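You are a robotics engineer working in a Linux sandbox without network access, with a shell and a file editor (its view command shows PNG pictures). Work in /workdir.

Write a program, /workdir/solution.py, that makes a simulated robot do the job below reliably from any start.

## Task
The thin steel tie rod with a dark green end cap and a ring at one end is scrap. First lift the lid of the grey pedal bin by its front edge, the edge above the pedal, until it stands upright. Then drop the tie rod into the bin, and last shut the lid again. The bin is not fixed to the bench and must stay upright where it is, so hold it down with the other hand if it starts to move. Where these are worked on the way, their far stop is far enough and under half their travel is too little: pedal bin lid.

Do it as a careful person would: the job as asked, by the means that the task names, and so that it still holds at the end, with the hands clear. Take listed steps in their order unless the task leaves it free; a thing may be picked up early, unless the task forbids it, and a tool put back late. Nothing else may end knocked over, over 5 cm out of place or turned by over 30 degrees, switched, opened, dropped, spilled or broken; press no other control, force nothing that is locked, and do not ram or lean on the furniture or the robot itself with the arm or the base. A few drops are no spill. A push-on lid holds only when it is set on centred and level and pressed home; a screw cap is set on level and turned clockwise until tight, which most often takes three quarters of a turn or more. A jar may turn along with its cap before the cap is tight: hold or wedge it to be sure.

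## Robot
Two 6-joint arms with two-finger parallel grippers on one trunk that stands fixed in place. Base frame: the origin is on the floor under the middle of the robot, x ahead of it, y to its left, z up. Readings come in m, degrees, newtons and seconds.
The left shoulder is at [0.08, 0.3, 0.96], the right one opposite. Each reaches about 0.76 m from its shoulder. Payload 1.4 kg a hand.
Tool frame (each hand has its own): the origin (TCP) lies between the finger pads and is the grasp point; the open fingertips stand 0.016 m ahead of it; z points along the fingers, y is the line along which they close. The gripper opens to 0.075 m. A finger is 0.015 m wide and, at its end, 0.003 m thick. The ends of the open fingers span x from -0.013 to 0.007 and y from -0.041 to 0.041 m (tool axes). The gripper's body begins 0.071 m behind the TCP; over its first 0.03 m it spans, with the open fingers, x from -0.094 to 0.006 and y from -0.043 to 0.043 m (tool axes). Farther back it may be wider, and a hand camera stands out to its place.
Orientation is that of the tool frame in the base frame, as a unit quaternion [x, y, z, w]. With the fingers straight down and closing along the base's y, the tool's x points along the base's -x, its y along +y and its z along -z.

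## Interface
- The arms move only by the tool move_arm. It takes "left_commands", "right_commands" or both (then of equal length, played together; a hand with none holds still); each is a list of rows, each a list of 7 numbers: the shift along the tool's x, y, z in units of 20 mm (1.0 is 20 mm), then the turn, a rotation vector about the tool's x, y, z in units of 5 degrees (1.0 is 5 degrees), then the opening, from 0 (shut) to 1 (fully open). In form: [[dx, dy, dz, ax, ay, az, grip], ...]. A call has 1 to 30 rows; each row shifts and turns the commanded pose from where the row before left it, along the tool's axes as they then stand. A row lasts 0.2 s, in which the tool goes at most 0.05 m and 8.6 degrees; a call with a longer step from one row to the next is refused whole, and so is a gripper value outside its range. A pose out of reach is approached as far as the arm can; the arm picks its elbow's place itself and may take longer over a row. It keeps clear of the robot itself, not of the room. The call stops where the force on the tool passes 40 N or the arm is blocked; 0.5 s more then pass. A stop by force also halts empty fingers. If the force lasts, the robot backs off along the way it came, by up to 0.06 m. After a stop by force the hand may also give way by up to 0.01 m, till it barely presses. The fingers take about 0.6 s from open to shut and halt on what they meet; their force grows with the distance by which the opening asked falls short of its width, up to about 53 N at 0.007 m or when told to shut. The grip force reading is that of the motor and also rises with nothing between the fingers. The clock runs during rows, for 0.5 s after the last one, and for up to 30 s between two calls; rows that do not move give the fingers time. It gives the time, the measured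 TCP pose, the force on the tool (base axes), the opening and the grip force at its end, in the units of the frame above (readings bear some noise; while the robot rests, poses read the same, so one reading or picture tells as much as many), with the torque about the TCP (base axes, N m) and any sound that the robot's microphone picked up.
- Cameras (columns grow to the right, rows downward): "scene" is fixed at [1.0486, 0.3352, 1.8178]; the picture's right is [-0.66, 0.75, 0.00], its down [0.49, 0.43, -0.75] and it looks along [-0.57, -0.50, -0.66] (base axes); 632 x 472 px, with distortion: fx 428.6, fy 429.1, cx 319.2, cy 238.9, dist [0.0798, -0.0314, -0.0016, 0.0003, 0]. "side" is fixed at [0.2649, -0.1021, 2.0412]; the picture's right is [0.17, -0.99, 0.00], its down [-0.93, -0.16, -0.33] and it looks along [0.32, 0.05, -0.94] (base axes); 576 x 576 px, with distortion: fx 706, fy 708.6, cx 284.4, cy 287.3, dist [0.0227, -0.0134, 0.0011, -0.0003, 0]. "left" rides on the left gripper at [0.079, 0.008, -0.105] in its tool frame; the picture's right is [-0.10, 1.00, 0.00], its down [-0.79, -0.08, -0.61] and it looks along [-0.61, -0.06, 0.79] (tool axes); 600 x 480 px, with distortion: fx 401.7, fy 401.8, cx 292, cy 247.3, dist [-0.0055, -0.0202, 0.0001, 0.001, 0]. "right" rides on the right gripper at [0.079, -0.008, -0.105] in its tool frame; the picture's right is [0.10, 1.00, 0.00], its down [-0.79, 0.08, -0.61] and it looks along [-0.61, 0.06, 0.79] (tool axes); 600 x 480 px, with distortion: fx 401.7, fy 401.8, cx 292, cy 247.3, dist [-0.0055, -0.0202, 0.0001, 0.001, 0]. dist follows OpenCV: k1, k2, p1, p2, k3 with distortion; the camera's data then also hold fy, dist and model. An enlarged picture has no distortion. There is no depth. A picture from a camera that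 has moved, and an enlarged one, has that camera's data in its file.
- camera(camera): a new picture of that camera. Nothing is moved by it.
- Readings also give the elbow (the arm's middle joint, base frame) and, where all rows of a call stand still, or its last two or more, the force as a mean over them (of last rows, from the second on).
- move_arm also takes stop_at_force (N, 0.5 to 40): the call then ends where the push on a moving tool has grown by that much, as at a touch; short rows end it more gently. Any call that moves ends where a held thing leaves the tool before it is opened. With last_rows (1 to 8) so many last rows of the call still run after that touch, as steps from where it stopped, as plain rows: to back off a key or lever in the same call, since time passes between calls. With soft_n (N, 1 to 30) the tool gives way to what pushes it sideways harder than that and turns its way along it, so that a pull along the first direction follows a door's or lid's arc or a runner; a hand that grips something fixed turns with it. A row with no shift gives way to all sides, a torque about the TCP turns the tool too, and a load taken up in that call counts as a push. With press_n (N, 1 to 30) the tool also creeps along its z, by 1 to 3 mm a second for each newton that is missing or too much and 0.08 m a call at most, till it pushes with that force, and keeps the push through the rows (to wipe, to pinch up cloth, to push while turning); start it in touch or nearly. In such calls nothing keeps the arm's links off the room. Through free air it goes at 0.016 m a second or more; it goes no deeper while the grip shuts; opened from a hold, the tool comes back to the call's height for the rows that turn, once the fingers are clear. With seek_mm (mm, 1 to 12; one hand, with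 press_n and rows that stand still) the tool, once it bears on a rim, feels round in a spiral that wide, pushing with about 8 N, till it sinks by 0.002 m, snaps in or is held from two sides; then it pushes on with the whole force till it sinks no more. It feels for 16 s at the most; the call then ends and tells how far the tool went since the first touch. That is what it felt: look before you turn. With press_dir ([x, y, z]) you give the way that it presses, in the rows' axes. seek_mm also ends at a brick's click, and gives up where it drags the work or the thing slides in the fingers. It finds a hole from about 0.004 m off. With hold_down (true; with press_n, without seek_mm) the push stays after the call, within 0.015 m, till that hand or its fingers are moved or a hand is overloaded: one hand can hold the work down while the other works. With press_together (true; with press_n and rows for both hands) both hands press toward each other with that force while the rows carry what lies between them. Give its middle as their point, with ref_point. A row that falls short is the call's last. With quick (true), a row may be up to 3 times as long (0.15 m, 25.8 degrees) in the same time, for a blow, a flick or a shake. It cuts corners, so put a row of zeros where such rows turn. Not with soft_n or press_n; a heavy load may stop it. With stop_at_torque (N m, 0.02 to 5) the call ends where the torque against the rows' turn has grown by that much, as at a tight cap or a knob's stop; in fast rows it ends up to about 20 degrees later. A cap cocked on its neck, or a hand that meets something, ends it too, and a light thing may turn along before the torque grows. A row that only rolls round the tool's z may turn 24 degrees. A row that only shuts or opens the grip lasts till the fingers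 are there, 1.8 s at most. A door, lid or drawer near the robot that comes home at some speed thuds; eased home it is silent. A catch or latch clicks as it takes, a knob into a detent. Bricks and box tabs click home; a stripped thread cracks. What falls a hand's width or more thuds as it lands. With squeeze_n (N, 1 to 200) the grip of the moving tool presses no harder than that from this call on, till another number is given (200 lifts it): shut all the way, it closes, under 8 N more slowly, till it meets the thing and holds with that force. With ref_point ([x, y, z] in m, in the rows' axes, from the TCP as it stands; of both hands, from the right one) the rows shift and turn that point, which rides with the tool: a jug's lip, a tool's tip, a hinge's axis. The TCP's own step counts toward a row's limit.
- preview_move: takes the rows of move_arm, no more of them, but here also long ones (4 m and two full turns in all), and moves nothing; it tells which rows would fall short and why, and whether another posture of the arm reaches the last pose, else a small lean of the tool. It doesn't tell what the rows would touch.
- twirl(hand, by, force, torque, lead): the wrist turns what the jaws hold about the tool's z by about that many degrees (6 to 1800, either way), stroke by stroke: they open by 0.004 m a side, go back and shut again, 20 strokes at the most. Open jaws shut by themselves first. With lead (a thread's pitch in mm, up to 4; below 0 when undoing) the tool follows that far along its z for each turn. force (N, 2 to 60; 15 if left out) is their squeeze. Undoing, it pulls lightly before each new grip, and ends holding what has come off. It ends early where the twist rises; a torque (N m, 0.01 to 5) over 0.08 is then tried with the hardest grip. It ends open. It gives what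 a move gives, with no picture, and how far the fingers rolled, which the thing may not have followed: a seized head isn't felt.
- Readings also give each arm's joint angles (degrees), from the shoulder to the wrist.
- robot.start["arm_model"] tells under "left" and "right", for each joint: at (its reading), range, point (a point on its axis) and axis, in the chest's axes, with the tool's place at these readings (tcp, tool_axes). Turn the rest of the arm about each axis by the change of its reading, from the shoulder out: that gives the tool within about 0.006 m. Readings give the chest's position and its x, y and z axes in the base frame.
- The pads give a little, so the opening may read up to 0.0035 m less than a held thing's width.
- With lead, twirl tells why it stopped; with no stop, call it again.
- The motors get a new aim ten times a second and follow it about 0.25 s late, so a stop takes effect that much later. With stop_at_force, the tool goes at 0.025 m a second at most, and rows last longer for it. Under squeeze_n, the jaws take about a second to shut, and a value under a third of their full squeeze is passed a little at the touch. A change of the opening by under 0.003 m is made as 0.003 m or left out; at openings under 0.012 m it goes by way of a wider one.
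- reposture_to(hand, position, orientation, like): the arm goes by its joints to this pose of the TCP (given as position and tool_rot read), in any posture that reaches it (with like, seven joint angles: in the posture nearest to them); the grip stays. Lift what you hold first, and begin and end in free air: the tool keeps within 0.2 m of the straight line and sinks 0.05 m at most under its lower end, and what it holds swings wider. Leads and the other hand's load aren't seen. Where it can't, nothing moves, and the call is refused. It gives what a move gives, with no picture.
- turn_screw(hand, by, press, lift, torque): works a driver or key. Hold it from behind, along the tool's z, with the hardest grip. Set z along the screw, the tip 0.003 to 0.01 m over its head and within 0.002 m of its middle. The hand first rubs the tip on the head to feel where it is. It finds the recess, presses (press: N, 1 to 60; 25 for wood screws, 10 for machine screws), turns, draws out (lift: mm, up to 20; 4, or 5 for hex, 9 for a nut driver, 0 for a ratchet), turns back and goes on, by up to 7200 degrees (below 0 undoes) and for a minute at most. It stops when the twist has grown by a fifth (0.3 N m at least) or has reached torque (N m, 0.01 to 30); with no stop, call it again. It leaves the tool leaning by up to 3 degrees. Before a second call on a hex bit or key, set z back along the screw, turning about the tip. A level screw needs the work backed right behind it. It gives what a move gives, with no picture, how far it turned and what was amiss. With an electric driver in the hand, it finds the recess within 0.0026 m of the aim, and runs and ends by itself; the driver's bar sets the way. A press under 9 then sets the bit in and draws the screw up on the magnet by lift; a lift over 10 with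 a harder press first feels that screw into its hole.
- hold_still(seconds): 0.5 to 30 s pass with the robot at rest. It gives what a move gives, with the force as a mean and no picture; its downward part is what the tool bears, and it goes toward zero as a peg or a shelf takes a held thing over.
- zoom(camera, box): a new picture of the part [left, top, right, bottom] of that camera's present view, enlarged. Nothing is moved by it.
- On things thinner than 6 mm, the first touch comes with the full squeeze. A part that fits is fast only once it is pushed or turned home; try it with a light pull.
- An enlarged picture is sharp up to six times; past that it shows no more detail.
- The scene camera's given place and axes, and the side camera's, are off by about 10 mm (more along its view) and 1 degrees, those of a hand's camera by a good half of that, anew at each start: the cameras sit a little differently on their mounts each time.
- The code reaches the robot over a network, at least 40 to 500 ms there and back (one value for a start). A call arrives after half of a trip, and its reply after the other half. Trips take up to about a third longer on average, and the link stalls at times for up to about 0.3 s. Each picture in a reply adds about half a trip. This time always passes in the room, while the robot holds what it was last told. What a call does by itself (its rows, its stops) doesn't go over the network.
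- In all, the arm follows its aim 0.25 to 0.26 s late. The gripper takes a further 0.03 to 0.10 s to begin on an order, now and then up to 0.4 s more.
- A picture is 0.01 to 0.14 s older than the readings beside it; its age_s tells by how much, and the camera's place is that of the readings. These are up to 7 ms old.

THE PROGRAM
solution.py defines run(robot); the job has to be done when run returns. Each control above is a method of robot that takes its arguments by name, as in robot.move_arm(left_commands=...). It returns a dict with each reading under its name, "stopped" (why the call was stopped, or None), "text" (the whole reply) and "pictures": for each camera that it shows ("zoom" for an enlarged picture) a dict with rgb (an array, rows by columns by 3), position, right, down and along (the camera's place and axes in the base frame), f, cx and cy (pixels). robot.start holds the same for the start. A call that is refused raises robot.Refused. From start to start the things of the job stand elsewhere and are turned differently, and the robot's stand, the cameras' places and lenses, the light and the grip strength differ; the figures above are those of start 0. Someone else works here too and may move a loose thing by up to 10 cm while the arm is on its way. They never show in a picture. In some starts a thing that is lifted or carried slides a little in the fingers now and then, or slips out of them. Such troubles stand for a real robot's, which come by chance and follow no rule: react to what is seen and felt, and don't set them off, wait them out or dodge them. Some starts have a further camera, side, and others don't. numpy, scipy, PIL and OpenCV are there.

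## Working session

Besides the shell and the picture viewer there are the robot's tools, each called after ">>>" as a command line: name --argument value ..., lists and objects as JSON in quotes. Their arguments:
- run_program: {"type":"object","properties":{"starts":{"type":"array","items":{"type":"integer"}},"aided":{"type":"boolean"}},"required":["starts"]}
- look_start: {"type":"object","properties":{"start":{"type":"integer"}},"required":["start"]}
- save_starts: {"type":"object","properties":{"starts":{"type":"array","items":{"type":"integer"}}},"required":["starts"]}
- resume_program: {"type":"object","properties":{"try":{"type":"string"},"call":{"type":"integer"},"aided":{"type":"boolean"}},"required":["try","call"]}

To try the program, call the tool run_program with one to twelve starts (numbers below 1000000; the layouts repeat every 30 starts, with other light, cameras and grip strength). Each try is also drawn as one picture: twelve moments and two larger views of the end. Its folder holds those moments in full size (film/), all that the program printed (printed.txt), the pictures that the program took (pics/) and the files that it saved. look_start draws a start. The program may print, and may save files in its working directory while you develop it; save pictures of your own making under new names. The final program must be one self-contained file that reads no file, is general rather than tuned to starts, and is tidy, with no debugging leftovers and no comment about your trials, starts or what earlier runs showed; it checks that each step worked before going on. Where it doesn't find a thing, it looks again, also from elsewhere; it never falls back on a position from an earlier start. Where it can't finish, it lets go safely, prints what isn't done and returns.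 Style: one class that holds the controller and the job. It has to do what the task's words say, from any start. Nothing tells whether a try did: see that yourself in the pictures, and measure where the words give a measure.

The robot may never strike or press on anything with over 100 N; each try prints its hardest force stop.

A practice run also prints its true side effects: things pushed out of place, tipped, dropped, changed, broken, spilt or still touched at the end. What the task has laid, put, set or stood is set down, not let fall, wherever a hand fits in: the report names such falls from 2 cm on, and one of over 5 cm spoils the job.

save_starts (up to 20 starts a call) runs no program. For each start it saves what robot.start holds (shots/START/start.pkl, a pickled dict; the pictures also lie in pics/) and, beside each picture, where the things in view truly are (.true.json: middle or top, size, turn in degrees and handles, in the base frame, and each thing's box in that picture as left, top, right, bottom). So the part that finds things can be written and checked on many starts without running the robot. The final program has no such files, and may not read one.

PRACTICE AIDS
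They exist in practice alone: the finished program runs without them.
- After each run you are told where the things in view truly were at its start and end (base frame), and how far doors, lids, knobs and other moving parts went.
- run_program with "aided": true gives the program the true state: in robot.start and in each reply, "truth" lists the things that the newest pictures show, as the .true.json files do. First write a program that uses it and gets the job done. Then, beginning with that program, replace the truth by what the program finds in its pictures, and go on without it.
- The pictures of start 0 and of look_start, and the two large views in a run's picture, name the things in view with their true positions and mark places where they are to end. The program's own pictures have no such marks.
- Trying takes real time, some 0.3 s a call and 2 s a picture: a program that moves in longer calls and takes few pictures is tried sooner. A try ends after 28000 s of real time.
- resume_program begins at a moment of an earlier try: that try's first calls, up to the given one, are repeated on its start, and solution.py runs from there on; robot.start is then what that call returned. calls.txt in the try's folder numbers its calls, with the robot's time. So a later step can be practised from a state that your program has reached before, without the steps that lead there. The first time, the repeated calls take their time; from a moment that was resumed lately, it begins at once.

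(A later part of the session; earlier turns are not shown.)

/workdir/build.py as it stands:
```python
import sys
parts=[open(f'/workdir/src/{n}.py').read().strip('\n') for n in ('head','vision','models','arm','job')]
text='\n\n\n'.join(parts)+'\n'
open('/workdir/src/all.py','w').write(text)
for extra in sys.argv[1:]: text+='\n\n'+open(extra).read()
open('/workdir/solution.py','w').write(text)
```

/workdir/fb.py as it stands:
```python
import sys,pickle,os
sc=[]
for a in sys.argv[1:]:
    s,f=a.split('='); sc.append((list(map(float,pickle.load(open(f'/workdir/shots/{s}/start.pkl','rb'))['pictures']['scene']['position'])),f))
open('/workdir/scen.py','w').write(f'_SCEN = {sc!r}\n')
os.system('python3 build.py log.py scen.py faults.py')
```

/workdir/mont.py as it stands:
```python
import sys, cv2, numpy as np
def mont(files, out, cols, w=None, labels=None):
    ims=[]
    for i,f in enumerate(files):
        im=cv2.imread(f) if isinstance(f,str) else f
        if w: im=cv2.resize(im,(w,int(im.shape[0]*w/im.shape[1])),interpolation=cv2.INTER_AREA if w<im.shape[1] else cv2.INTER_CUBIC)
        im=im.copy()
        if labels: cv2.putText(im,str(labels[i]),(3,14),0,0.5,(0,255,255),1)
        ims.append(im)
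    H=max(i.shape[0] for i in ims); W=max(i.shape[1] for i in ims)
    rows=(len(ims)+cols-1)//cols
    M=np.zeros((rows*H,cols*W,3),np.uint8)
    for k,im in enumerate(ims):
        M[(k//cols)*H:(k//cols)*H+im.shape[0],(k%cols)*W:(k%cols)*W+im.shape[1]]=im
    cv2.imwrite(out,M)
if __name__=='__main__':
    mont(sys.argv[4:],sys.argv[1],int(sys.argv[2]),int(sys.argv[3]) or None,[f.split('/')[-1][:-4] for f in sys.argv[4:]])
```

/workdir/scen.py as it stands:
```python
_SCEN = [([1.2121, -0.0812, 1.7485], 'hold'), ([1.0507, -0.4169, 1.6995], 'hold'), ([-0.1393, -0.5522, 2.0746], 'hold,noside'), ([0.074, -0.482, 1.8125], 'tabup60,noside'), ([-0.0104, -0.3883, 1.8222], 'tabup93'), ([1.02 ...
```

>>> run_program --starts '[30,31,32,33,34,35,36,37]'

```text
start 30: the program ran to its end; ended at 170 s after 74 calls; force stops 0; side effects: none; picture: runs/015_start30/film.png
truly, at the start (base frame, m): pedal bin lid middle [0.6, -0.199, 1.113], turned to -0.0 degrees (shut 0.0, open 94.0); handle tie rod middle [0.572, 0.043, 0.764], turned -90.0 degrees; pedal bin middle [0.6, -0.2, 0.922], turned -180.0 degrees; tie rod end cap middle [0.545, 0.043, 0.764], slid to 0.0002 (shut 0.0, open 0.08); pedal middle [0.6, -0.05, 0.789], turned to -0.0 degrees (shut 0.0, open 6.0)
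truly, at the end (base frame, m): pedal bin lid middle [0.601, -0.198, 1.113], turned to -0.0 degrees (shut 0.0, open 94.0); handle tie rod middle [0.614, -0.227, 0.788], turned -133.0 degrees; pedal bin middle [0.601, -0.199, 0.922], turned -179.0 degrees; tie rod end cap middle [0.594, -0.209, 0.788], slid to -0.0 (shut 0.0, open 0.08); pedal middle [0.599, -0.049, 0.789], turned to -0.0 degrees (shut 0.0, open 6.0); wok handle middle [0.822, 0.33, 0.811], turned -74.0 degrees; nut middle [0.828, 0.245, 0.815], turned 16.0 degrees
truly, parts that move: pedal bin lid turns from 0 (shut) to 94 (open) degrees: -0 at the start, -0 to 93.4 on the way, -0 at the end; tie rod end cap slides from 0 (shut) to 80 (open) mm: 0.2 at the start, -0 to 0.3 on the way, -0 at the end; pedal turns from 0 (shut) to 6 (open) degrees: -0 at the start, -0 to -0 on the way, -0 at the end
The tie rod is in the bin and the lid is shut.

start 31: the program ran to its end; ended at 173 s after 72 calls; force stops 0; side effects: none; picture: runs/015_start31/film.png
truly, at the start (base frame, m): pedal bin lid middle [0.55, -0.149, 1.113], turned to -0.0 degrees (shut 0.0, open 94.0); handle tie rod middle [0.522, 0.093, 0.764], turned -90.0 degrees; pedal bin middle [0.55, -0.15, 0.922], turned -180.0 degrees; tie rod end cap middle [0.495, 0.093, 0.764], slid to 0.0002 (shut 0.0, open 0.08); pedal middle [0.55, 0.0, 0.789], turned to -0.0 degrees (shut 0.0, open 6.0); wok handle middle [0.772, 0.38, 0.811], turned -74.0 degrees; eye bolt middle [0.739, -0.238, 0.77], turned -90.0 degrees
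truly, at the end (base frame, m): pedal bin lid middle [0.55, -0.149, 1.113], turned to -0.0 degrees (shut 0.0, open 94.0); handle tie rod middle [0.574, -0.172, 0.788], turned -161.0 degrees; pedal bin middle [0.55, -0.15, 0.922], turned 180.0 degrees; tie rod end cap middle [0.57, -0.16, 0.788], slid to 0.0149 (shut 0.0, open 0.08); pedal middle [0.551, 0.0, 0.789], turned to -0.0 degrees (shut 0.0, open 6.0); nut middle [0.778, 0.295, 0.815], turned 16.0 degrees; wok handle middle [0.772, 0.38, 0.811], turned -74.0 degrees; nut middle [0.796, 0.295, 0.803], turned 16.0 degrees; screw middle [0.813, 0.299, 0.818], turned 15.0 degrees
truly, parts that move: pedal bin lid turns from 0 (shut) to 94 (open) degrees: -0 at the start, -0 to 92.9 on the way, -0 at the end; tie rod end cap slides from 0 (shut) to 80 (open) mm: 0.2 at the start, -0 to 15.1 on the way, 14.9 at the end; pedal turns from 0 (shut) to 6 (open) degrees: -0 at the start, -0 to -0 on the way, -0 at the end
The tie rod is in the bin and the lid is shut.

start 32: the program ran to its end; ended at 180 s after 73 calls; force stops 0; side effects: none; picture: runs/015_start32/film.png
truly, at the start (base frame, m): pedal bin lid middle [0.6, -0.149, 1.113], turned to -0.0 degrees (shut 0.0, open 94.0); handle tie rod middle [0.572, 0.093, 0.764], turned -90.0 degrees; pedal bin middle [0.6, -0.15, 0.922], turned -180.0 degrees; tie rod end cap middle [0.545, 0.093, 0.764], slid to 0.0002 (shut 0.0, open 0.08); pedal middle [0.6, 0.0, 0.789], turned to -0.0 degrees (shut 0.0, open 6.0); eye bolt middle [0.789, -0.238, 0.77], turned -90.0 degrees; eye bolt middle [0.807, -0.205, 0.77], turned -90.0 degrees; wok handle middle [0.822, 0.38, 0.811], turned -74.0 degrees
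truly, at the end (base frame, m): pedal bin lid middle [0.6, -0.149, 1.113], turned to -0.0 degrees (shut 0.0, open 94.0); handle tie rod middle [0.636, -0.172, 0.788], turned -141.0 degrees; pedal bin middle [0.6, -0.15, 0.922], turned 180.0 degrees; pedal middle [0.601, 0.0, 0.789], turned to -0.0 degrees (shut 0.0, open 6.0); tie rod end cap middle [0.627, -0.161, 0.788], slid to 0.0133 (shut 0.0, open 0.08); nut middle [0.828, 0.295, 0.815], turned 16.0 degrees; wok handle middle [0.822, 0.38, 0.811], turned -74.0 degrees
truly, parts that move: pedal bin lid turns from 0 (shut) to 94 (open) degrees: -0 at the start, -0 to 90.9 on the way, -0 at the end; tie rod end cap slides from 0 (shut) to 80 (open) mm: 0.2 at the start, -0 to 13.5 on the way, 13.3 at the end; pedal turns from 0 (shut) to 6 (open) degrees: -0 at the start, -0 to -0 on the way, -0 at the end
The tie rod is in the bin and the lid is shut.

start 33: the program ran to its end; ended at 169 s after 81 calls; force stops 0; side effects: none; picture: runs/015_start33/film.png
truly, at the start (base frame, m): pedal bin lid middle [0.6, -0.199, 1.113], turned to -0.0 degrees (shut 0.0, open 94.0); handle tie rod middle [0.572, 0.043, 0.764], turned -90.0 degrees; pedal bin middle [0.6, -0.2, 0.922], turned -180.0 degrees; tie rod end cap middle [0.545, 0.043, 0.764], slid to 0.0002 (shut 0.0, open 0.08); pedal middle [0.6, -0.05, 0.789], turned to -0.0 degrees (shut 0.0, open 6.0); wok handle middle [0.822, 0.33, 0.811], turned -74.0 degrees
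truly, at the end (base frame, m): pedal bin lid middle [0.601, -0.198, 1.113], turned to -0.0 degrees (shut 0.0, open 94.0); handle tie rod middle [0.613, -0.22, 0.788], turned -138.0 degrees; pedal bin middle [0.601, -0.199, 0.922], turned 179.0 degrees; tie rod end cap middle [0.595, -0.2, 0.788], slid to -0.0 (shut 0.0, open 0.08); pedal middle [0.602, -0.049, 0.789], turned to -0.0 degrees (shut 0.0, open 6.0); wok handle middle [0.822, 0.33, 0.811], turned -74.0 degrees
truly, parts that move: pedal bin lid turns from 0 (shut) to 94 (open) degrees: -0 at the start, -0 to 91.9 on the way, -0 at the end; tie rod end cap slides from 0 (shut) to 80 (open) mm: 0.2 at the start, -0 to 1.3 on the way, -0 at the end; pedal turns from 0 (shut) to 6 (open) degrees: -0 at the start, -0 to -0 on the way, -0 at the end
open_lid: the lid's tab isn't between the fingers
The tie rod is in the bin and the lid is shut.

start 34: the program ran to its end; ended at 195 s after 91 calls; force stops 0; side effects: none; picture: runs/015_start34/film.png
truly, at the start (base frame, m): pedal bin lid middle [0.55, -0.149, 1.113], turned to -0.0 degrees (shut 0.0, open 94.0); handle tie rod middle [0.522, 0.093, 0.764], turned -90.0 degrees; pedal bin middle [0.55, -0.15, 0.922], turned -180.0 degrees; tie rod end cap middle [0.495, 0.093, 0.764], slid to 0.0002 (shut 0.0, open 0.08); pedal middle [0.55, 0.0, 0.789], turned to -0.0 degrees (shut 0.0, open 6.0); wok handle middle [0.772, 0.38, 0.811], turned -74.0 degrees
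truly, at the end (base frame, m): pedal bin lid middle [0.552, -0.152, 1.113], turned to -0.0 degrees (shut 0.0, open 94.0); handle tie rod middle [0.568, -0.176, 0.791], turned -129.0 degrees; pedal bin middle [0.552, -0.153, 0.922], turned -179.0 degrees; tie rod end cap middle [0.566, -0.174, 0.79], slid to 0.0239 (shut 0.0, open 0.08); pedal middle [0.548, -0.003, 0.789], turned to -0.0 degrees (shut 0.0, open 6.0); nut middle [0.778, 0.295, 0.815], turned 16.0 degrees; wok handle middle [0.772, 0.38, 0.811], turned -74.0 degrees; screw middle [0.813, 0.299, 0.818], turned 15.0 degrees
truly, parts that move: pedal bin lid turns from 0 (shut) to 94 (open) degrees: -0 at the start, -0 to 92 on the way, -0 at the end; tie rod end cap slides from 0 (shut) to 80 (open) mm: 0.2 at the start, -0 to 23.9 on the way, 23.9 at the end; pedal turns from 0 (shut) to 6 (open) degrees: -0 at the start, -0 to -0 on the way, -0 at the end
The tie rod is in the bin and the lid is shut.

start 35: the program ran to its end; ended at 193 s after 80 calls; force stops 0; side effects: none; picture: runs/015_start35/film.png
truly, at the start (base frame, m): pedal bin lid middle [0.6, -0.149, 1.113], turned to -0.0 degrees (shut 0.0, open 94.0); handle tie rod middle [0.572, 0.093, 0.764], turned -90.0 degrees; pedal bin middle [0.6, -0.15, 0.922], turned -180.0 degrees; tie rod end cap middle [0.545, 0.093, 0.764], slid to 0.0002 (shut 0.0, open 0.08); pedal middle [0.6, 0.0, 0.789], turned to -0.0 degrees (shut 0.0, open 6.0); eye bolt middle [0.78, -0.155, 0.791], turned -90.0 degrees; wok handle middle [0.822, 0.38, 0.811], turned -74.0 degrees
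truly, at the end (base frame, m): pedal bin lid middle [0.602, -0.155, 1.113], turned to -0.0 degrees (shut 0.0, open 94.0); handle tie rod middle [0.637, -0.17, 0.788], turned -132.0 degrees; pedal bin middle [0.602, -0.156, 0.922], turned -177.0 degrees; tie rod end cap middle [0.63, -0.163, 0.788], slid to 0.0172 (shut 0.0, open 0.08); pedal middle [0.595, -0.006, 0.789], turned to -0.0 degrees (shut 0.0, open 6.0); nut middle [0.828, 0.295, 0.815], turned 16.0 degrees; wok handle middle [0.822, 0.38, 0.811], turned -74.0 degrees
truly, parts that move: pedal bin lid turns from 0 (shut) to 94 (open) degrees: -0 at the start, -0 to 91.7 on the way, -0 at the end; tie rod end cap slides from 0 (shut) to 80 (open) mm: 0.2 at the start, 0 to 17.3 on the way, 17.2 at the end; pedal turns from 0 (shut) to 6 (open) degrees: -0 at the start, -0 to -0 on the way, -0 at the end
The tie rod is in the bin and the lid is shut.

start 36: the program ran to its end; ended at 168 s after 81 calls; force stops 0; side effects: none; picture: runs/015_start36/film.png
truly, at the start (base frame, m): pedal bin lid middle [0.6, -0.199, 1.113], turned to -0.0 degrees (shut 0.0, open 94.0); handle tie rod middle [0.572, 0.043, 0.764], turned -90.0 degrees; pedal bin middle [0.6, -0.2, 0.922], turned -180.0 degrees; tie rod end cap middle [0.545, 0.043, 0.764], slid to 0.0002 (shut 0.0, open 0.08); pedal middle [0.6, -0.05, 0.789], turned to -0.0 degrees (shut 0.0, open 6.0); wok handle middle [0.822, 0.33, 0.811], turned -74.0 degrees
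truly, at the end (base frame, m): pedal bin lid middle [0.601, -0.199, 1.113], turned to -0.0 degrees (shut 0.0, open 94.0); handle tie rod middle [0.622, -0.235, 0.788], turned -139.0 degrees; pedal bin middle [0.601, -0.2, 0.922], turned 180.0 degrees; tie rod end cap middle [0.608, -0.219, 0.788], slid to 0.0055 (shut 0.0, open 0.08); pedal middle [0.601, -0.05, 0.789], turned to -0.0 degrees (shut 0.0, open 6.0); wok handle middle [0.822, 0.33, 0.811], turned -74.0 degrees
truly, parts that move: pedal bin lid turns from 0 (shut) to 94 (open) degrees: -0 at the start, -0 to 94 on the way, -0 at the end; tie rod end cap slides from 0 (shut) to 80 (open) mm: 0.2 at the start, 0 to 5.5 on the way, 5.5 at the end; pedal turns from 0 (shut) to 6 (open) degrees: -0 at the start, -0 to -0 on the way, -0 at the end
The tie rod is in the bin and the lid is shut.

start 37: the program ran to its end; ended at 171 s after 90 calls; force stops 0; side effects: none; picture: runs/015_start37/film.png
truly, at the start (base frame, m): pedal bin lid middle [0.55, -0.149, 1.113], turned to -0.0 degrees (shut 0.0, open 94.0); handle tie rod middle [0.522, 0.093, 0.764], turned -90.0 degrees; pedal bin middle [0.55, -0.15, 0.922], turned -180.0 degrees; tie rod end cap middle [0.495, 0.093, 0.764], slid to 0.0002 (shut 0.0, open 0.08); pedal middle [0.55, 0.0, 0.789], turned to -0.0 degrees (shut 0.0, open 6.0); wok handle middle [0.772, 0.38, 0.811], turned -74.0 degrees; eye bolt middle [0.739, -0.238, 0.77], turned -90.0 degrees
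truly, at the end (base frame, m): pedal bin lid middle [0.551, -0.151, 1.113], turned to -0.0 degrees (shut 0.0, open 94.0); handle tie rod middle [0.579, -0.213, 0.83], turned -106.0 degrees; pedal bin middle [0.551, -0.152, 0.922], turned -179.0 degrees; tie rod end cap middle [0.578, -0.194, 0.81], slid to -0.0 (shut 0.0, open 0.08); pedal middle [0.549, -0.002, 0.789], turned to -0.0 degrees (shut 0.0, open 6.0); nut middle [0.778, 0.295, 0.815], turned 16.0 degrees; wok handle middle [0.772, 0.38, 0.811], turned -74.0 degrees; screw middle [0.813, 0.299, 0.818], turned 15.0 degrees
truly, parts that move: pedal bin lid turns from 0 (shut) to 94 (open) degrees: -0 at the start, -0 to 92 on the way, -0 at the end; tie rod end cap slides from 0 (shut) to 80 (open) mm: 0.2 at the start, -0 to 0.2 on the way, -0 at the end; pedal turns from 0 (shut) to 6 (open) degrees: -0 at the start, -0 to -0 on the way, -0 at the end
shut_lid: the lid's tab isn't between the fingers
The tie rod is in the bin and the lid is shut.
```

```bash
cd /workdir && grep -hE "hold_bin|press\(left,8" runs/015_start3[012]/log.txt | grep -v "cpu 0.0$" | sed -e 's/cpu [0-9.]* //; s/err \[.*\] q/q/' | cut -c1-150; for s in 33 34 35 36 37; do echo == $s; sed -n '/lost tab/,$p' runs/015_start$s/log.txt | grep -E "survey_bin|take_tab|sight_bin\(right|!!" | sed -e 's/cpu [0-9.]* //; s/| tool.*\] q/q/' | cut -c1-210 | head -7; done
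```

```text
  54.9       press(left,8) -> None | tool [ 0.555 -0.11   1.098] F [ 7.3 -4.9  5.5] w 0.0000 q [34 34 71 -7 65 -4]
  54.9     hold_bin() -> None cpu 0.3
 130.5       press(left,8) -> None | tool [ 0.551 -0.107  1.099] F [ 7.4 -3.9  1.7] w 0.0000 q [34 33 72 -7 65 -4]
 130.5     hold_bin() -> None cpu 0.5
  54.3       press(left,8) -> None | tool [ 0.522 -0.049  1.113] F [ 4.1 -0.6  5.2] w 0.0000 q [ 25  26  79  -5  40 -12]
  54.3     hold_bin() -> None cpu 0.5
 130.0       press(left,8) -> None | tool [ 0.518 -0.045  1.114] F [ 5.  -1.5  3.8] w 0.0000 q [ 25  25  81  -5  41 -12]
 130.0     hold_bin() -> None cpu 0.5
  56.0       press(left,8) -> None | tool [ 0.578 -0.039  1.117] F [ 5.7 -1.3  5.8] w 0.0000 q [ 21  40  57   5  36 -14]
  56.0     hold_bin() -> None cpu 0.6
 134.2       press(left,8) -> None | tool [ 0.552 -0.05   1.12 ] F [ 4.4 -1.9  4.7] w 0.0000 q [ 27  26  80 -10  57  -7]
 134.2     hold_bin() -> None cpu 0.4
== 33
  45.6     swing_lid(76) -> !! RuntimeError the lid's tab isn't between the fingers q [ 21   7  63  17 111 -27]
  45.6   move_lid(93) -> !! RuntimeError the lid's tab isn't between the fingers cpu 4.4
  45.6 open_lid() -> !! RuntimeError the lid's tab isn't between the fingers cpu 4.4
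  48.5   survey_bin() -> None bin P[0.5999, -0.2029, 0.7502]h-0.5 lid 0.0
  53.0       sight_bin(right,[0.6011,-0.06445,1.102],0.02,2.5,[lid,tab]) -> True q [ 54   1 100  14 159 -61] seen all:0.79 band:0.90 body:0.74 lid:0.83 pedal:0.48 rim:0.89 tab:0.72 bin P[0.5999, -0.2029, 0.7502
  56.7       sight_bin(right,[0.6086,-0.06327,1.099],0.007,1.5,[lid,tab]) -> True q [ 48  15  97  -8 143 -74] seen all:0.82 band:0.83 body:0.85 lid:0.76 rim:0.91 tab:0.76 bin P[0.6075, -0.2018, 0.7467]h-0.5 lid
  60.3       sight_bin(right,[0.6086,-0.06327,1.099],0.004,1.2,[lid,tab]) -> True q [ 43  20 110 -41 131 -86] seen all:0.59 band:0.89 body:0.65 lid:0.33 rim:0.35 tab:0.81 bin P[0.6075, -0.2018, 0.7467]h-0.5 lid
== 34
  92.6     survey_bin() -> None bin P[0.5627, -0.1585, 0.7427]h-0.2 lid 91.7
 135.4       sight_bin(right,[0.5623,-0.2944,1.355],0.02,2.5,[lid,tab]) -> True q [-29 -11  62  63  53 -10] seen all:0.58 lid:0.67 tab:0.38 bin P[0.5627, -0.1585, 0.7427]h-0.2 lid 91.7
 140.5       sight_bin(right,[0.5603,-0.2904,1.341],0.007,1.5,[lid,tab]) -> True q [-16  -3  58  43  64   4] seen all:0.57 lid:0.72 tab:0.32 bin P[0.5607, -0.1545, 0.7287]h-0.2 lid 91.7
 145.7       sight_bin(right,[0.5603,-0.2904,1.341],0.004,1.2,[lid,tab]) -> True q [-1  4 46 47 86  7] seen all:0.65 lid:0.73 tab:0.54 bin P[0.5607, -0.1545, 0.7287]h-0.2 lid 91.7
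 159.4     take_tab() -> None q [-1 14 38 46 87  6]
 194.8   survey_bin() -> None bin P[0.5607, -0.1545, 0.7287]h-0.2 lid 0.0
== 35
  90.5     survey_bin() -> None bin P[0.611, -0.1537, 0.7474]h1.4 lid 91.8
 133.9       sight_bin(right,[0.6143,-0.29,1.36],0.02,2.5,[lid,tab]) -> True q [-25 -11  75  39  54  -3] seen all:0.61 lid:0.62 tab:0.58 bin P[0.611, -0.1537, 0.7474]h1.4 lid 91.8
 139.3       sight_bin(right,[0.6234,-0.2907,1.344],0.007,1.5,[lid,tab]) -> True q [-12  18  28  52  68   0] seen all:0.61 lid:0.63 tab:0.58 bin P[0.6201, -0.1544, 0.7316]h1.4 lid 91.8
 144.6       sight_bin(right,[0.6234,-0.2907,1.344],0.004,1.2,[lid,tab]) -> True q [ 0  7 56 25 88  3] seen all:0.75 lid:0.66 tab:0.90 bin P[0.6201, -0.1544, 0.7316]h1.4 lid 91.8
 156.9     take_tab() -> None q [-1 19 41 29 87  3]
 192.1   survey_bin() -> None bin P[0.6201, -0.1544, 0.7316]h1.4 lid 0.0
== 36
  76.8     survey_bin() -> None bin P[0.594, -0.199, 0.7564]h-0.1 lid 94.3
 117.8       sight_bin(right,[0.5937,-0.3469,1.368],0.02,2.5,[lid,tab]) -> True q [-38 -10  72  42  43  -4] seen all:0.66 lid:0.58 tab:0.85 bin P[0.594, -0.199, 0.7564]h-0.1 lid 94.3
 122.0       sight_bin(right,[0.6046,-0.3478,1.369],0.007,1.5,[lid,tab]) -> True q [-22  15  31  50  60   0] seen all:0.71 lid:0.64 tab:0.84 bin P[0.605, -0.2, 0.7576]h-0.1 lid 94.3
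 126.4       sight_bin(right,[0.6046,-0.3478,1.369],0.004,1.2,[lid,tab]) -> True q [-9  8 50 30 82  3] seen all:0.65 lid:0.66 tab:0.61 bin P[0.605, -0.2, 0.7576]h-0.1 lid 94.3
 138.1     take_tab() -> None q [-8 20 33 35 83  3]
 167.4   survey_bin() -> None bin P[0.605, -0.2, 0.7576]h-0.1 lid 0.0
== 37
 112.9     swing_lid(60) -> !! RuntimeError the lid's tab isn't between the fingers q [ 18   6  50  38 107 -12]
 112.9   move_lid(-1.5) -> !! RuntimeError the lid's tab isn't between the fingers cpu 1.5
 112.9 shut_lid() -> !! RuntimeError the lid's tab isn't between the fingers cpu 1.5
 115.9   survey_bin() -> None bin P[0.5563, -0.1579, 0.7464]h0.2 lid 75.3
 121.5       sight_bin(right,[0.5565,-0.2191,1.351],0.02,2.5,[lid,tab]) -> True q [ -2 -20  71  50  80 -14] seen all:0.64 lid:0.56 tab:0.81 bin P[0.5563, -0.1579, 0.7464]h0.2 lid 75.3
 126.5       sight_bin(right,[0.5711,-0.2106,1.351],0.007,1.5,[lid,tab]) -> True q [ 11  10  28  61  93 -11] seen all:0.66 lid:0.58 tab:0.78 bin P[0.5709, -0.1494, 0.7461]h0.2 lid 75.3
 130.9       sight_bin(right,[0.5711,-0.2106,1.351],0.004,1.2,[lid,tab]) -> True q [ 22  10  40  45 110 -10] seen all:0.63 lid:0.54 tab:0.76 bin P[0.5709, -0.1494, 0.7461]h0.2 lid 75.3
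```

View /workdir/runs/015_start31/film.png

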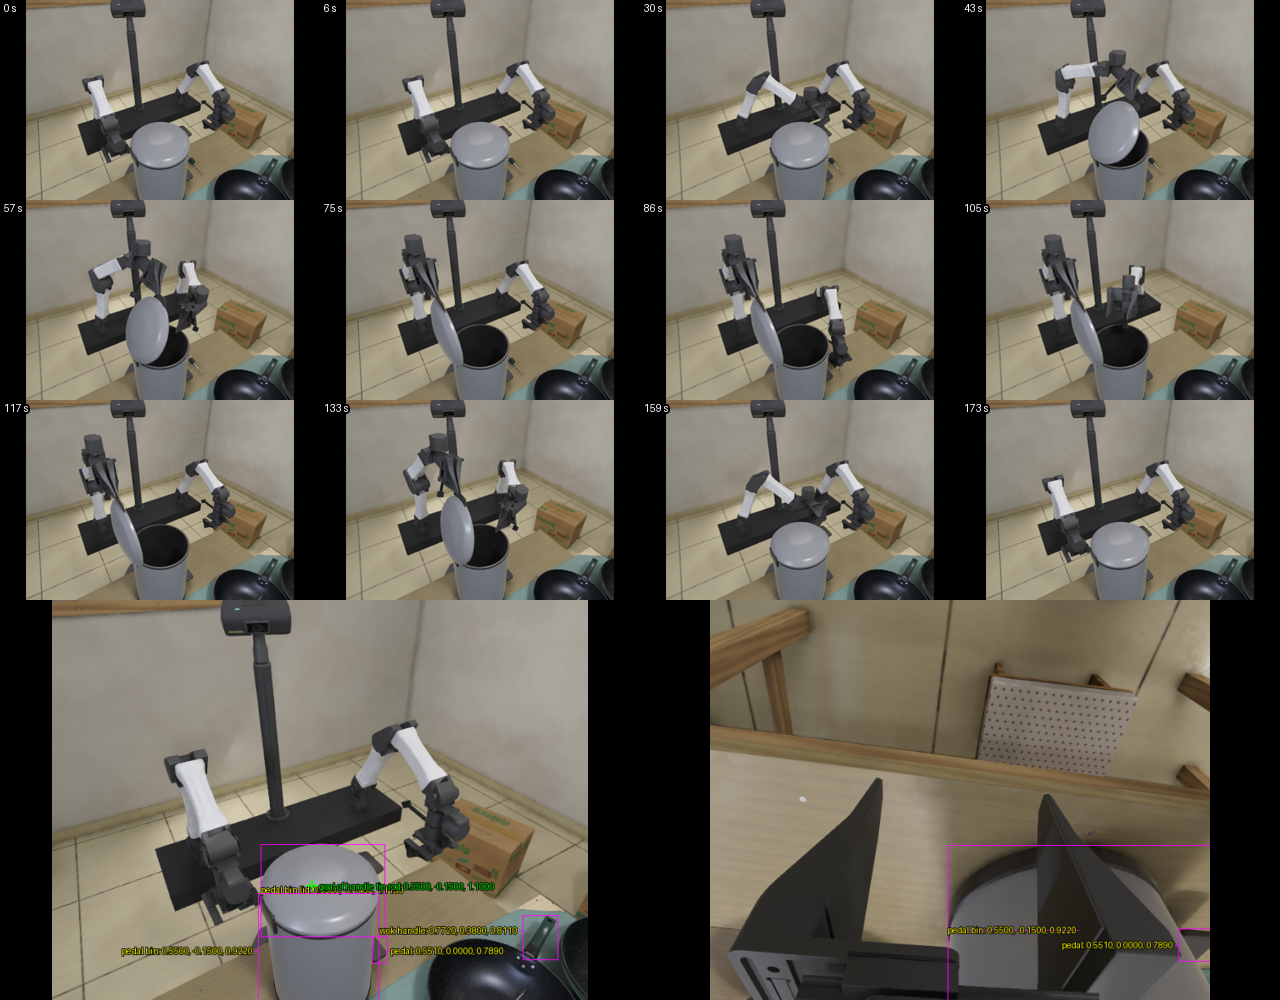

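```bash
cd /workdir && ls runs/015_start31/film runs/015_start31/pics | tr '\n' ' '; grep -nE "hold_bin|press|travel\(left|measure_bin" runs/015_start31/log.txt | sed -e 's/cpu [0-9.]* //; s/err \[.*\] q/q/' | cut -c1-170 | sed -n 2,9p; sed -n 20,34p runs/015_start31/calls.txt | tr '\n' ';'
```

```text
runs/015_start31/film: 00_0s.png 01_6s.png 02_30s.png 03_43s.png 04_57s.png 05_75s.png 06_86s.png 07_105s.png 08_117s.png 09_133s.png 10_159s.png 11_173s.png  runs/015_start31/pics: 000_left.json 000_left.png 000_right.json 000_right.png 000_scene.json 000_scene.png 000_side.json 000_side.png 001_scene.json 001_scene.png 002_zoom.json 002_zoom.png 003_side.json 003_side.png 005_zoom.json 005_zoom.png 008_zoom.json 008_zoom.png 009_right.json 009_right.png 012_right.json 012_right.png 014_right.json 014_right.png 023_zoom.json 023_zoom.png 029_zoom.json 029_zoom.png 031_zoom.json 031_zoom.png 034_zoom.json 034_zoom.png 035_zoom.json 035_zoom.png 039_scene.json 039_scene.png 040_zoom.json 040_zoom.png 042_left.json 042_left.png 043_left.json 043_left.png 046_left.json 046_left.png 065_scene.json 065_scene.png 066_zoom.json 066_zoom.png 067_zoom.json 067_zoom.png 068_side.json 068_side.png 069_zoom.json 069_zoom.png 070_zoom.json 070_zoom.png 076_zoom.json 076_zoom.png 078_zoom.json 078_zoom.png 080_zoom.json 080_zoom.png 086_zoom.json 086_zoom.png 094_zoom.json 094_zoom.png 19:  42.7       measure_bin([35,37,39..]) -> [42.86,False] seen all:0.84 band:0.94 body:0.85 foot:0.88 hinge:0.49 lid:0.93 pedal:0.82 rim:0.87 skirt:0.98 tab:0.56
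21:  49.7       travel(left,P[0.5194, -0.0468, 1.1473]h-75.2) -> None | tool [ 0.518 -0.044  1.148] F [-9.6  4.2 -4.8] w 0.0000 q [ 25  27  66  12  41 -12]
22:  54.3       press(left,8) -> None | tool [ 0.522 -0.049  1.113] F [ 4.1 -0.6  5.2] w 0.0000 q [ 25  26  79  -5  40 -12]
23:  54.3     hold_bin() -> None cpu 0.5
25:  57.1       measure_bin([50,52,54..]) -> [58.91,False] seen all:0.85 band:0.93 body:0.83 foot:0.90 hinge:0.57 lid:0.93 pedal:0.75 rim:0.89 skirt:0.98 tab:0.67
27:  57.1     hold_bin() -> None cpu 0.0
29:  60.6       measure_bin([66,68,70..]) -> [75.64,False] seen all:0.84 band:0.92 body:0.85 foot:0.91 hinge:0.54 lid:0.84 pedal:0.77 rim:0.89 skirt:0.98 tab:0.77
31:  60.6     hold_bin() -> None cpu 0.0
20 57.1 s move_arm;21 57.2 s zoom;22 60.6 s move_arm;23 60.7 s zoom;24 64.2 s move_arm;25 64.3 s zoom;26 65.0 s zoom;27 67.9 s move_arm;28 74.5 s move_arm;29 74.6 s camera;30 74.9 s zoom;31 79.2 s move_arm;32 79.3 s camera;33 80.0 s camera;34 83.5 s move_arm;
```

```bash
cd /workdir && python3 mont.py /tmp/a.png 3 600 runs/015_start31/pics/029_zoom.png runs/015_start31/pics/034_zoom.png runs/015_start31/pics/035_zoom.png; ls runs/015_start32/pics runs/015_start30/pics | grep zoom.png | tr '\n' ' '
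```

```text
002_zoom.png 005_zoom.png 009_zoom.png 024_zoom.png 030_zoom.png 032_zoom.png 033_zoom.png 036_zoom.png 041_zoom.png 065_zoom.png 066_zoom.png 068_zoom.png 069_zoom.png 075_zoom.png 076_zoom.png 078_zoom.png 081_zoom.png 086_zoom.png 094_zoom.png 002_zoom.png 006_zoom.png 025_zoom.png 032_zoom.png 035_zoom.png 037_zoom.png 043_zoom.png 070_zoom.png 071_zoom.png 077_zoom.png 079_zoom.png 082_zoom.png 087_zoom.png 095_zoom.png 
```

View /tmp/a.png

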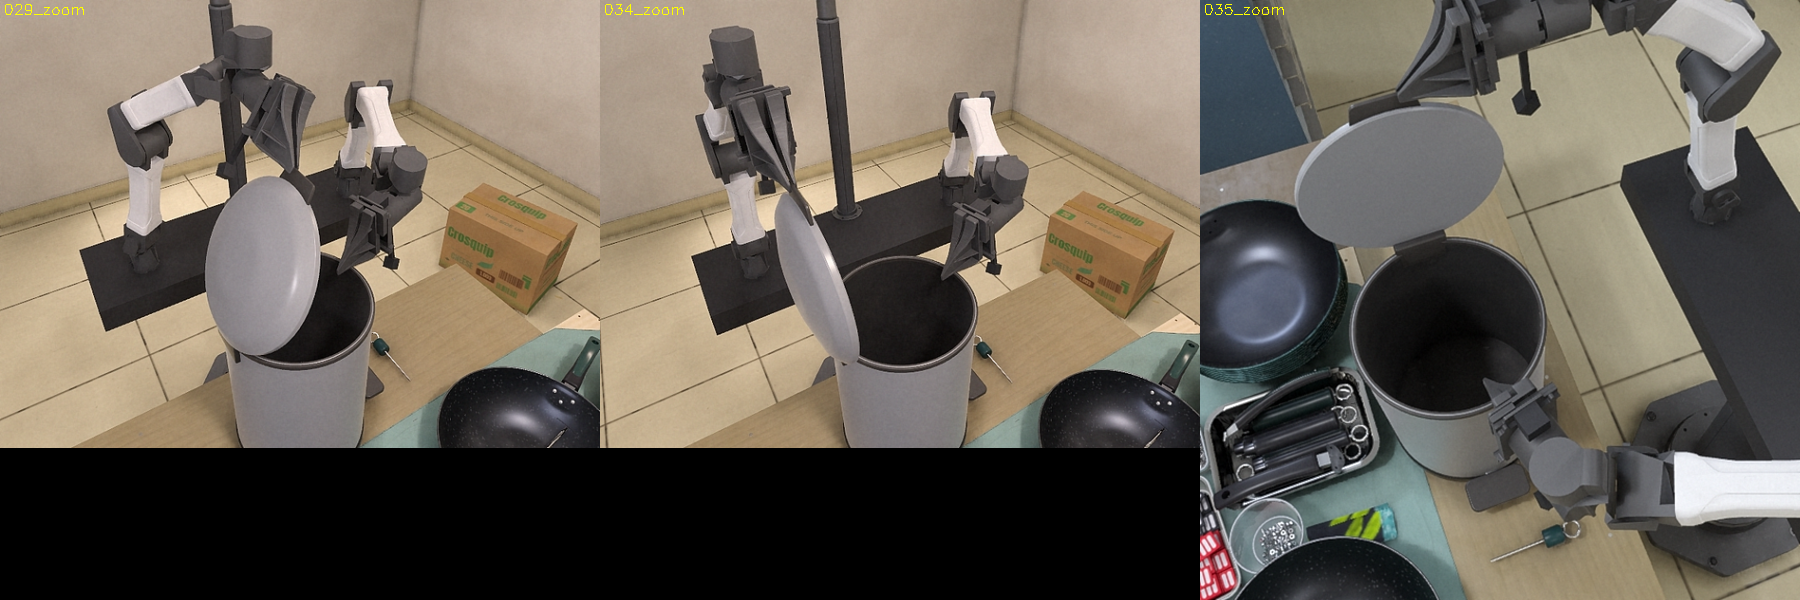

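```bash
cd /workdir && python3 fb.py 30=rod1 31=rod2 32=rod2,noside 33=rod3,noside 34=push 35=push,noside 36=blind 37=nodrop 38=blind,noside
```

```text
(no output)
```

>>> run_program --starts '[30,31,32,33,34,35,36,37]'

```text
start 30: the program ran to its end; ended at 165 s after 85 calls; force stops 0; side effects: none; picture: runs/016_start30/film.png
truly, at the start (base frame, m): pedal bin lid middle [0.6, -0.199, 1.113], turned to -0.0 degrees (shut 0.0, open 94.0); handle tie rod middle [0.572, 0.043, 0.764], turned -90.0 degrees; pedal bin middle [0.6, -0.2, 0.922], turned -180.0 degrees; tie rod end cap middle [0.545, 0.043, 0.764], slid to 0.0002 (shut 0.0, open 0.08); pedal middle [0.6, -0.05, 0.789], turned to -0.0 degrees (shut 0.0, open 6.0)
truly, at the end (base frame, m): pedal bin lid middle [0.601, -0.2, 1.113], turned to -0.0 degrees (shut 0.0, open 94.0); handle tie rod middle [0.609, -0.234, 0.788], turned -136.0 degrees; pedal bin middle [0.601, -0.201, 0.922], turned -179.0 degrees; tie rod end cap middle [0.589, -0.215, 0.788], slid to -0.0 (shut 0.0, open 0.08); pedal middle [0.6, -0.051, 0.789], turned to -0.0 degrees (shut 0.0, open 6.0); wok handle middle [0.822, 0.33, 0.811], turned -74.0 degrees; nut middle [0.828, 0.245, 0.815], turned 16.0 degrees
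truly, parts that move: pedal bin lid turns from 0 (shut) to 94 (open) degrees: -0 at the start, -0 to 93.1 on the way, -0 at the end; tie rod end cap slides from 0 (shut) to 80 (open) mm: 0.2 at the start, -0 to 1.4 on the way, -0 at the end; pedal turns from 0 (shut) to 6 (open) degrees: -0 at the start, -0 to -0 on the way, -0 at the end
discard_rod: the rod isn't between the fingers
The tie rod is in the bin and the lid is shut.

start 31: the program ran to its end; ended at 253 s after 167 calls; force stops 0; side effects: none; picture: runs/016_start31/film.png
truly, at the start (base frame, m): pedal bin lid middle [0.55, -0.149, 1.113], turned to -0.0 degrees (shut 0.0, open 94.0); handle tie rod middle [0.522, 0.093, 0.764], turned -90.0 degrees; pedal bin middle [0.55, -0.15, 0.922], turned -180.0 degrees; tie rod end cap middle [0.495, 0.093, 0.764], slid to 0.0002 (shut 0.0, open 0.08); pedal middle [0.55, 0.0, 0.789], turned to -0.0 degrees (shut 0.0, open 6.0); wok handle middle [0.772, 0.38, 0.811], turned -74.0 degrees; eye bolt middle [0.739, -0.238, 0.77], turned -90.0 degrees
truly, at the end (base frame, m): pedal bin lid middle [0.55, -0.149, 1.113], turned to -0.0 degrees (shut 0.0, open 94.0); handle tie rod middle [0.741, -0.088, 0.764], turned -113.0 degrees; pedal bin middle [0.55, -0.15, 0.922], turned 180.0 degrees; pedal middle [0.55, 0.0, 0.789], turned to -0.0 degrees (shut 0.0, open 6.0); wok handle middle [0.772, 0.38, 0.811], turned -74.0 degrees
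truly, parts that move: pedal bin lid turns from 0 (shut) to 94 (open) degrees: -0 at the start, -0 to 93.1 on the way, -0 at the end; tie rod end cap slides from 0 (shut) to 80 (open) mm: 0.2 at the start, -0 to 5.4 on the way, 5.4 at the end; pedal turns from 0 (shut) to 6 (open) degrees: -0 at the start, -0 to -0 on the way, -0 at the end
discard_rod: the rod isn't between the fingers
discard_rod: the left hand has no clear way
discard_rod: the left hand has no clear way
discard_rod: the left hand has no clear way
discard_rod: the left hand has no clear way
discard_rod: the left hand has no clear way
Not done: drop the tie rod into the bin

start 32: the program ran to its end; ended at 278 s after 160 calls; force stops 0; side effects: none; picture: runs/016_start32/film.png
truly, at the start (base frame, m): pedal bin lid middle [0.6, -0.149, 1.113], turned to -0.0 degrees (shut 0.0, open 94.0); handle tie rod middle [0.572, 0.093, 0.764], turned -90.0 degrees; pedal bin middle [0.6, -0.15, 0.922], turned -180.0 degrees; tie rod end cap middle [0.545, 0.093, 0.764], slid to 0.0002 (shut 0.0, open 0.08); pedal middle [0.6, 0.0, 0.789], turned to -0.0 degrees (shut 0.0, open 6.0); eye bolt middle [0.789, -0.238, 0.77], turned -90.0 degrees; eye bolt middle [0.807, -0.205, 0.77], turned -90.0 degrees; wok handle middle [0.822, 0.38, 0.811], turned -74.0 degrees
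truly, at the end (base frame, m): pedal bin lid middle [0.599, -0.15, 1.113], turned to -0.0 degrees (shut 0.0, open 94.0); handle tie rod middle [0.738, 0.047, 0.764], turned -119.0 degrees; pedal bin middle [0.599, -0.151, 0.922], turned 179.0 degrees; pedal middle [0.602, -0.001, 0.789], turned to -0.0 degrees (shut 0.0, open 6.0); tie rod end cap middle [0.715, 0.061, 0.764], slid to 0.0 (shut 0.0, open 0.08); wok handle middle [0.822, 0.38, 0.811], turned -74.0 degrees
truly, parts that move: pedal bin lid turns from 0 (shut) to 94 (open) degrees: -0 at the start, -0 to 91.5 on the way, -0 at the end; tie rod end cap slides from 0 (shut) to 80 (open) mm: 0.2 at the start, -0 to 3.9 on the way, 0 at the end; pedal turns from 0 (shut) to 6 (open) degrees: -0 at the start, -0 to -0 on the way, -0 at the end
discard_rod: the rod isn't between the fingers
discard_rod: the rod wasn't found
discard_rod: the rod wasn't found
discard_rod: the rod wasn't found
discard_rod: the rod wasn't found
discard_rod: the rod wasn't found
Not done: drop the tie rod into the bin

start 33: the program ran to its end; ended at 151 s after 75 calls; force stops 0; side effects: none; picture: runs/016_start33/film.png
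truly, at the start (base frame, m): pedal bin lid middle [0.6, -0.199, 1.113], turned to -0.0 degrees (shut 0.0, open 94.0); handle tie rod middle [0.572, 0.043, 0.764], turned -90.0 degrees; pedal bin middle [0.6, -0.2, 0.922], turned -180.0 degrees; tie rod end cap middle [0.545, 0.043, 0.764], slid to 0.0002 (shut 0.0, open 0.08); pedal middle [0.6, -0.05, 0.789], turned to -0.0 degrees (shut 0.0, open 6.0); wok handle middle [0.822, 0.33, 0.811], turned -74.0 degrees
truly, at the end (base frame, m): pedal bin lid middle [0.6, -0.199, 1.113], turned to -0.0 degrees (shut 0.0, open 94.0); handle tie rod middle [0.609, -0.235, 0.788], turned -132.0 degrees; pedal bin middle [0.6, -0.2, 0.922], turned 180.0 degrees; tie rod end cap middle [0.588, -0.217, 0.788], slid to 0.0003 (shut 0.0, open 0.08); pedal middle [0.601, -0.05, 0.789], turned to -0.0 degrees (shut 0.0, open 6.0); wok handle middle [0.822, 0.33, 0.811], turned -74.0 degrees
truly, parts that move: pedal bin lid turns from 0 (shut) to 94 (open) degrees: -0 at the start, -0 to 92.7 on the way, -0 at the end; tie rod end cap slides from 0 (shut) to 80 (open) mm: 0.2 at the start, -0 to 0.5 on the way, 0.3 at the end; pedal turns from 0 (shut) to 6 (open) degrees: -0 at the start, -0 to -0 on the way, -0 at the end
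discard_rod: the rod isn't between the fingers
The tie rod is in the bin and the lid is shut.

start 34: the program ran to its end; ended at 175 s after 75 calls; force stops 0; side effects: bin was pushed out of place; picture: runs/016_start34/film.png
truly, at the start (base frame, m): pedal bin lid middle [0.55, -0.149, 1.113], turned to -0.0 degrees (shut 0.0, open 94.0); handle tie rod middle [0.522, 0.093, 0.764], turned -90.0 degrees; pedal bin middle [0.55, -0.15, 0.922], turned -180.0 degrees; tie rod end cap middle [0.495, 0.093, 0.764], slid to 0.0002 (shut 0.0, open 0.08); pedal middle [0.55, 0.0, 0.789], turned to -0.0 degrees (shut 0.0, open 6.0); wok handle middle [0.772, 0.38, 0.811], turned -74.0 degrees
truly, at the end (base frame, m): pedal bin lid middle [0.555, -0.208, 1.113], turned to -0.0 degrees (shut 0.0, open 94.0); handle tie rod middle [0.549, -0.246, 0.788], turned 174.0 degrees; pedal bin middle [0.555, -0.209, 0.922], turned 179.0 degrees; tie rod end cap middle [0.55, -0.231, 0.788], slid to 0.0122 (shut 0.0, open 0.08); nut middle [0.778, 0.295, 0.815], turned 16.0 degrees; wok handle middle [0.772, 0.38, 0.811], turned -74.0 degrees; pedal middle [0.558, -0.059, 0.789], turned to -0.0 degrees (shut 0.0, open 6.0); screw middle [0.813, 0.299, 0.818], turned 15.0 degrees
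truly, parts that move: pedal bin lid turns from 0 (shut) to 94 (open) degrees: -0 at the start, -0 to 89.9 on the way, -0 at the end; tie rod end cap slides from 0 (shut) to 80 (open) mm: 0.2 at the start, -0 to 12.2 on the way, 12.2 at the end; pedal turns from 0 (shut) to 6 (open) degrees: -0 at the start, -0 to -0 on the way, -0 at the end
open_lid: the bin has been moved
The tie rod is in the bin and the lid is shut.

start 35: the program ran to its end; ended at 181 s after 72 calls; force stops 0; side effects: none; picture: runs/016_start35/film.png
truly, at the start (base frame, m): pedal bin lid middle [0.6, -0.149, 1.113], turned to -0.0 degrees (shut 0.0, open 94.0); handle tie rod middle [0.572, 0.093, 0.764], turned -90.0 degrees; pedal bin middle [0.6, -0.15, 0.922], turned -180.0 degrees; tie rod end cap middle [0.545, 0.093, 0.764], slid to 0.0002 (shut 0.0, open 0.08); pedal middle [0.6, 0.0, 0.789], turned to -0.0 degrees (shut 0.0, open 6.0); eye bolt middle [0.78, -0.155, 0.791], turned -90.0 degrees; wok handle middle [0.822, 0.38, 0.811], turned -74.0 degrees
truly, at the end (base frame, m): pedal bin lid middle [0.616, -0.197, 1.113], turned to -0.0 degrees (shut 0.0, open 94.0); handle tie rod middle [0.637, -0.228, 0.788], turned -154.0 degrees; pedal bin middle [0.616, -0.198, 0.922], turned 179.0 degrees; tie rod end cap middle [0.625, -0.203, 0.788], slid to -0.0 (shut 0.0, open 0.08); pedal middle [0.619, -0.048, 0.789], turned to -0.0 degrees (shut 0.0, open 6.0); wok handle middle [0.822, 0.38, 0.811], turned -74.0 degrees
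truly, parts that move: pedal bin lid turns from 0 (shut) to 94 (open) degrees: -0 at the start, -0 to 89.7 on the way, -0 at the end; tie rod end cap slides from 0 (shut) to 80 (open) mm: 0.2 at the start, -0 to 1.3 on the way, -0 at the end; pedal turns from 0 (shut) to 6 (open) degrees: -0 at the start, -0 to -0 on the way, -0 at the end
open_lid: the bin has been moved
The tie rod is in the bin and the lid is shut.

start 36: the program ran to its end; ended at 222 s after 157 calls; force stops 0; side effects: none; picture: runs/016_start36/film.png
truly, at the start (base frame, m): pedal bin lid middle [0.6, -0.199, 1.113], turned to -0.0 degrees (shut 0.0, open 94.0); handle tie rod middle [0.572, 0.043, 0.764], turned -90.0 degrees; pedal bin middle [0.6, -0.2, 0.922], turned -180.0 degrees; tie rod end cap middle [0.545, 0.043, 0.764], slid to 0.0002 (shut 0.0, open 0.08); pedal middle [0.6, -0.05, 0.789], turned to -0.0 degrees (shut 0.0, open 6.0); wok handle middle [0.822, 0.33, 0.811], turned -74.0 degrees
truly, at the end (base frame, m): pedal bin lid middle [0.6, -0.198, 1.113], turned to -0.0 degrees (shut 0.0, open 94.0); handle tie rod middle [0.572, 0.043, 0.764], turned -90.0 degrees; pedal bin middle [0.6, -0.199, 0.922], turned 179.0 degrees; tie rod end cap middle [0.545, 0.043, 0.764], slid to 0.0002 (shut 0.0, open 0.08); pedal middle [0.602, -0.049, 0.789], turned to -0.0 degrees (shut 0.0, open 6.0); wok handle middle [0.822, 0.33, 0.811], turned -74.0 degrees
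truly, parts that move: pedal bin lid turns from 0 (shut) to 94 (open) degrees: -0 at the start, -0 to 93.3 on the way, -0 at the end; tie rod end cap slides from 0 (shut) to 80 (open) mm: 0.2 at the start, 0.2 to 0.2 on the way, 0.2 at the end; pedal turns from 0 (shut) to 6 (open) degrees: -0 at the start, -0 to -0 on the way, -0 at the end
discard_rod: the rod wasn't found
discard_rod: the rod wasn't found
discard_rod: the rod wasn't found
discard_rod: the rod wasn't found
discard_rod: the rod wasn't found
discard_rod: the rod wasn't found
Not done: drop the tie rod into the bin

start 37: the program ran to its end; ended at 122 s after 59 calls; force stops 0; side effects: none; picture: runs/016_start37/film.png
truly, at the start (base frame, m): pedal bin lid middle [0.55, -0.149, 1.113], turned to -0.0 degrees (shut 0.0, open 94.0); handle tie rod middle [0.522, 0.093, 0.764], turned -90.0 degrees; pedal bin middle [0.55, -0.15, 0.922], turned -180.0 degrees; tie rod end cap middle [0.495, 0.093, 0.764], slid to 0.0002 (shut 0.0, open 0.08); pedal middle [0.55, 0.0, 0.789], turned to -0.0 degrees (shut 0.0, open 6.0); wok handle middle [0.772, 0.38, 0.811], turned -74.0 degrees; eye bolt middle [0.739, -0.238, 0.77], turned -90.0 degrees
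truly, at the end (base frame, m): pedal bin lid middle [0.551, -0.151, 1.113], turned to -0.0 degrees (shut 0.0, open 94.0); handle tie rod middle [0.514, 0.085, 0.764], turned -92.0 degrees; pedal bin middle [0.551, -0.152, 0.922], turned -179.0 degrees; tie rod end cap middle [0.487, 0.085, 0.764], slid to 0.0003 (shut 0.0, open 0.08); pedal middle [0.549, -0.002, 0.789], turned to -0.0 degrees (shut 0.0, open 6.0); nut middle [0.778, 0.295, 0.815], turned 16.0 degrees; wok handle middle [0.772, 0.38, 0.811], turned -74.0 degrees; screw middle [0.813, 0.299, 0.818], turned 15.0 degrees
truly, parts that move: pedal bin lid turns from 0 (shut) to 94 (open) degrees: -0 at the start, -0 to 92.3 on the way, -0 at the end; tie rod end cap slides from 0 (shut) to 80 (open) mm: 0.2 at the start, 0.1 to 0.6 on the way, 0.3 at the end; pedal turns from 0 (shut) to 6 (open) degrees: -0 at the start, -0 to -0 on the way, -0 at the end
discard_rod: injected
discard_rod: injected
discard_rod: injected
discard_rod: injected
discard_rod: injected
discard_rod: injected
Not done: drop the tie rod into the bin
```

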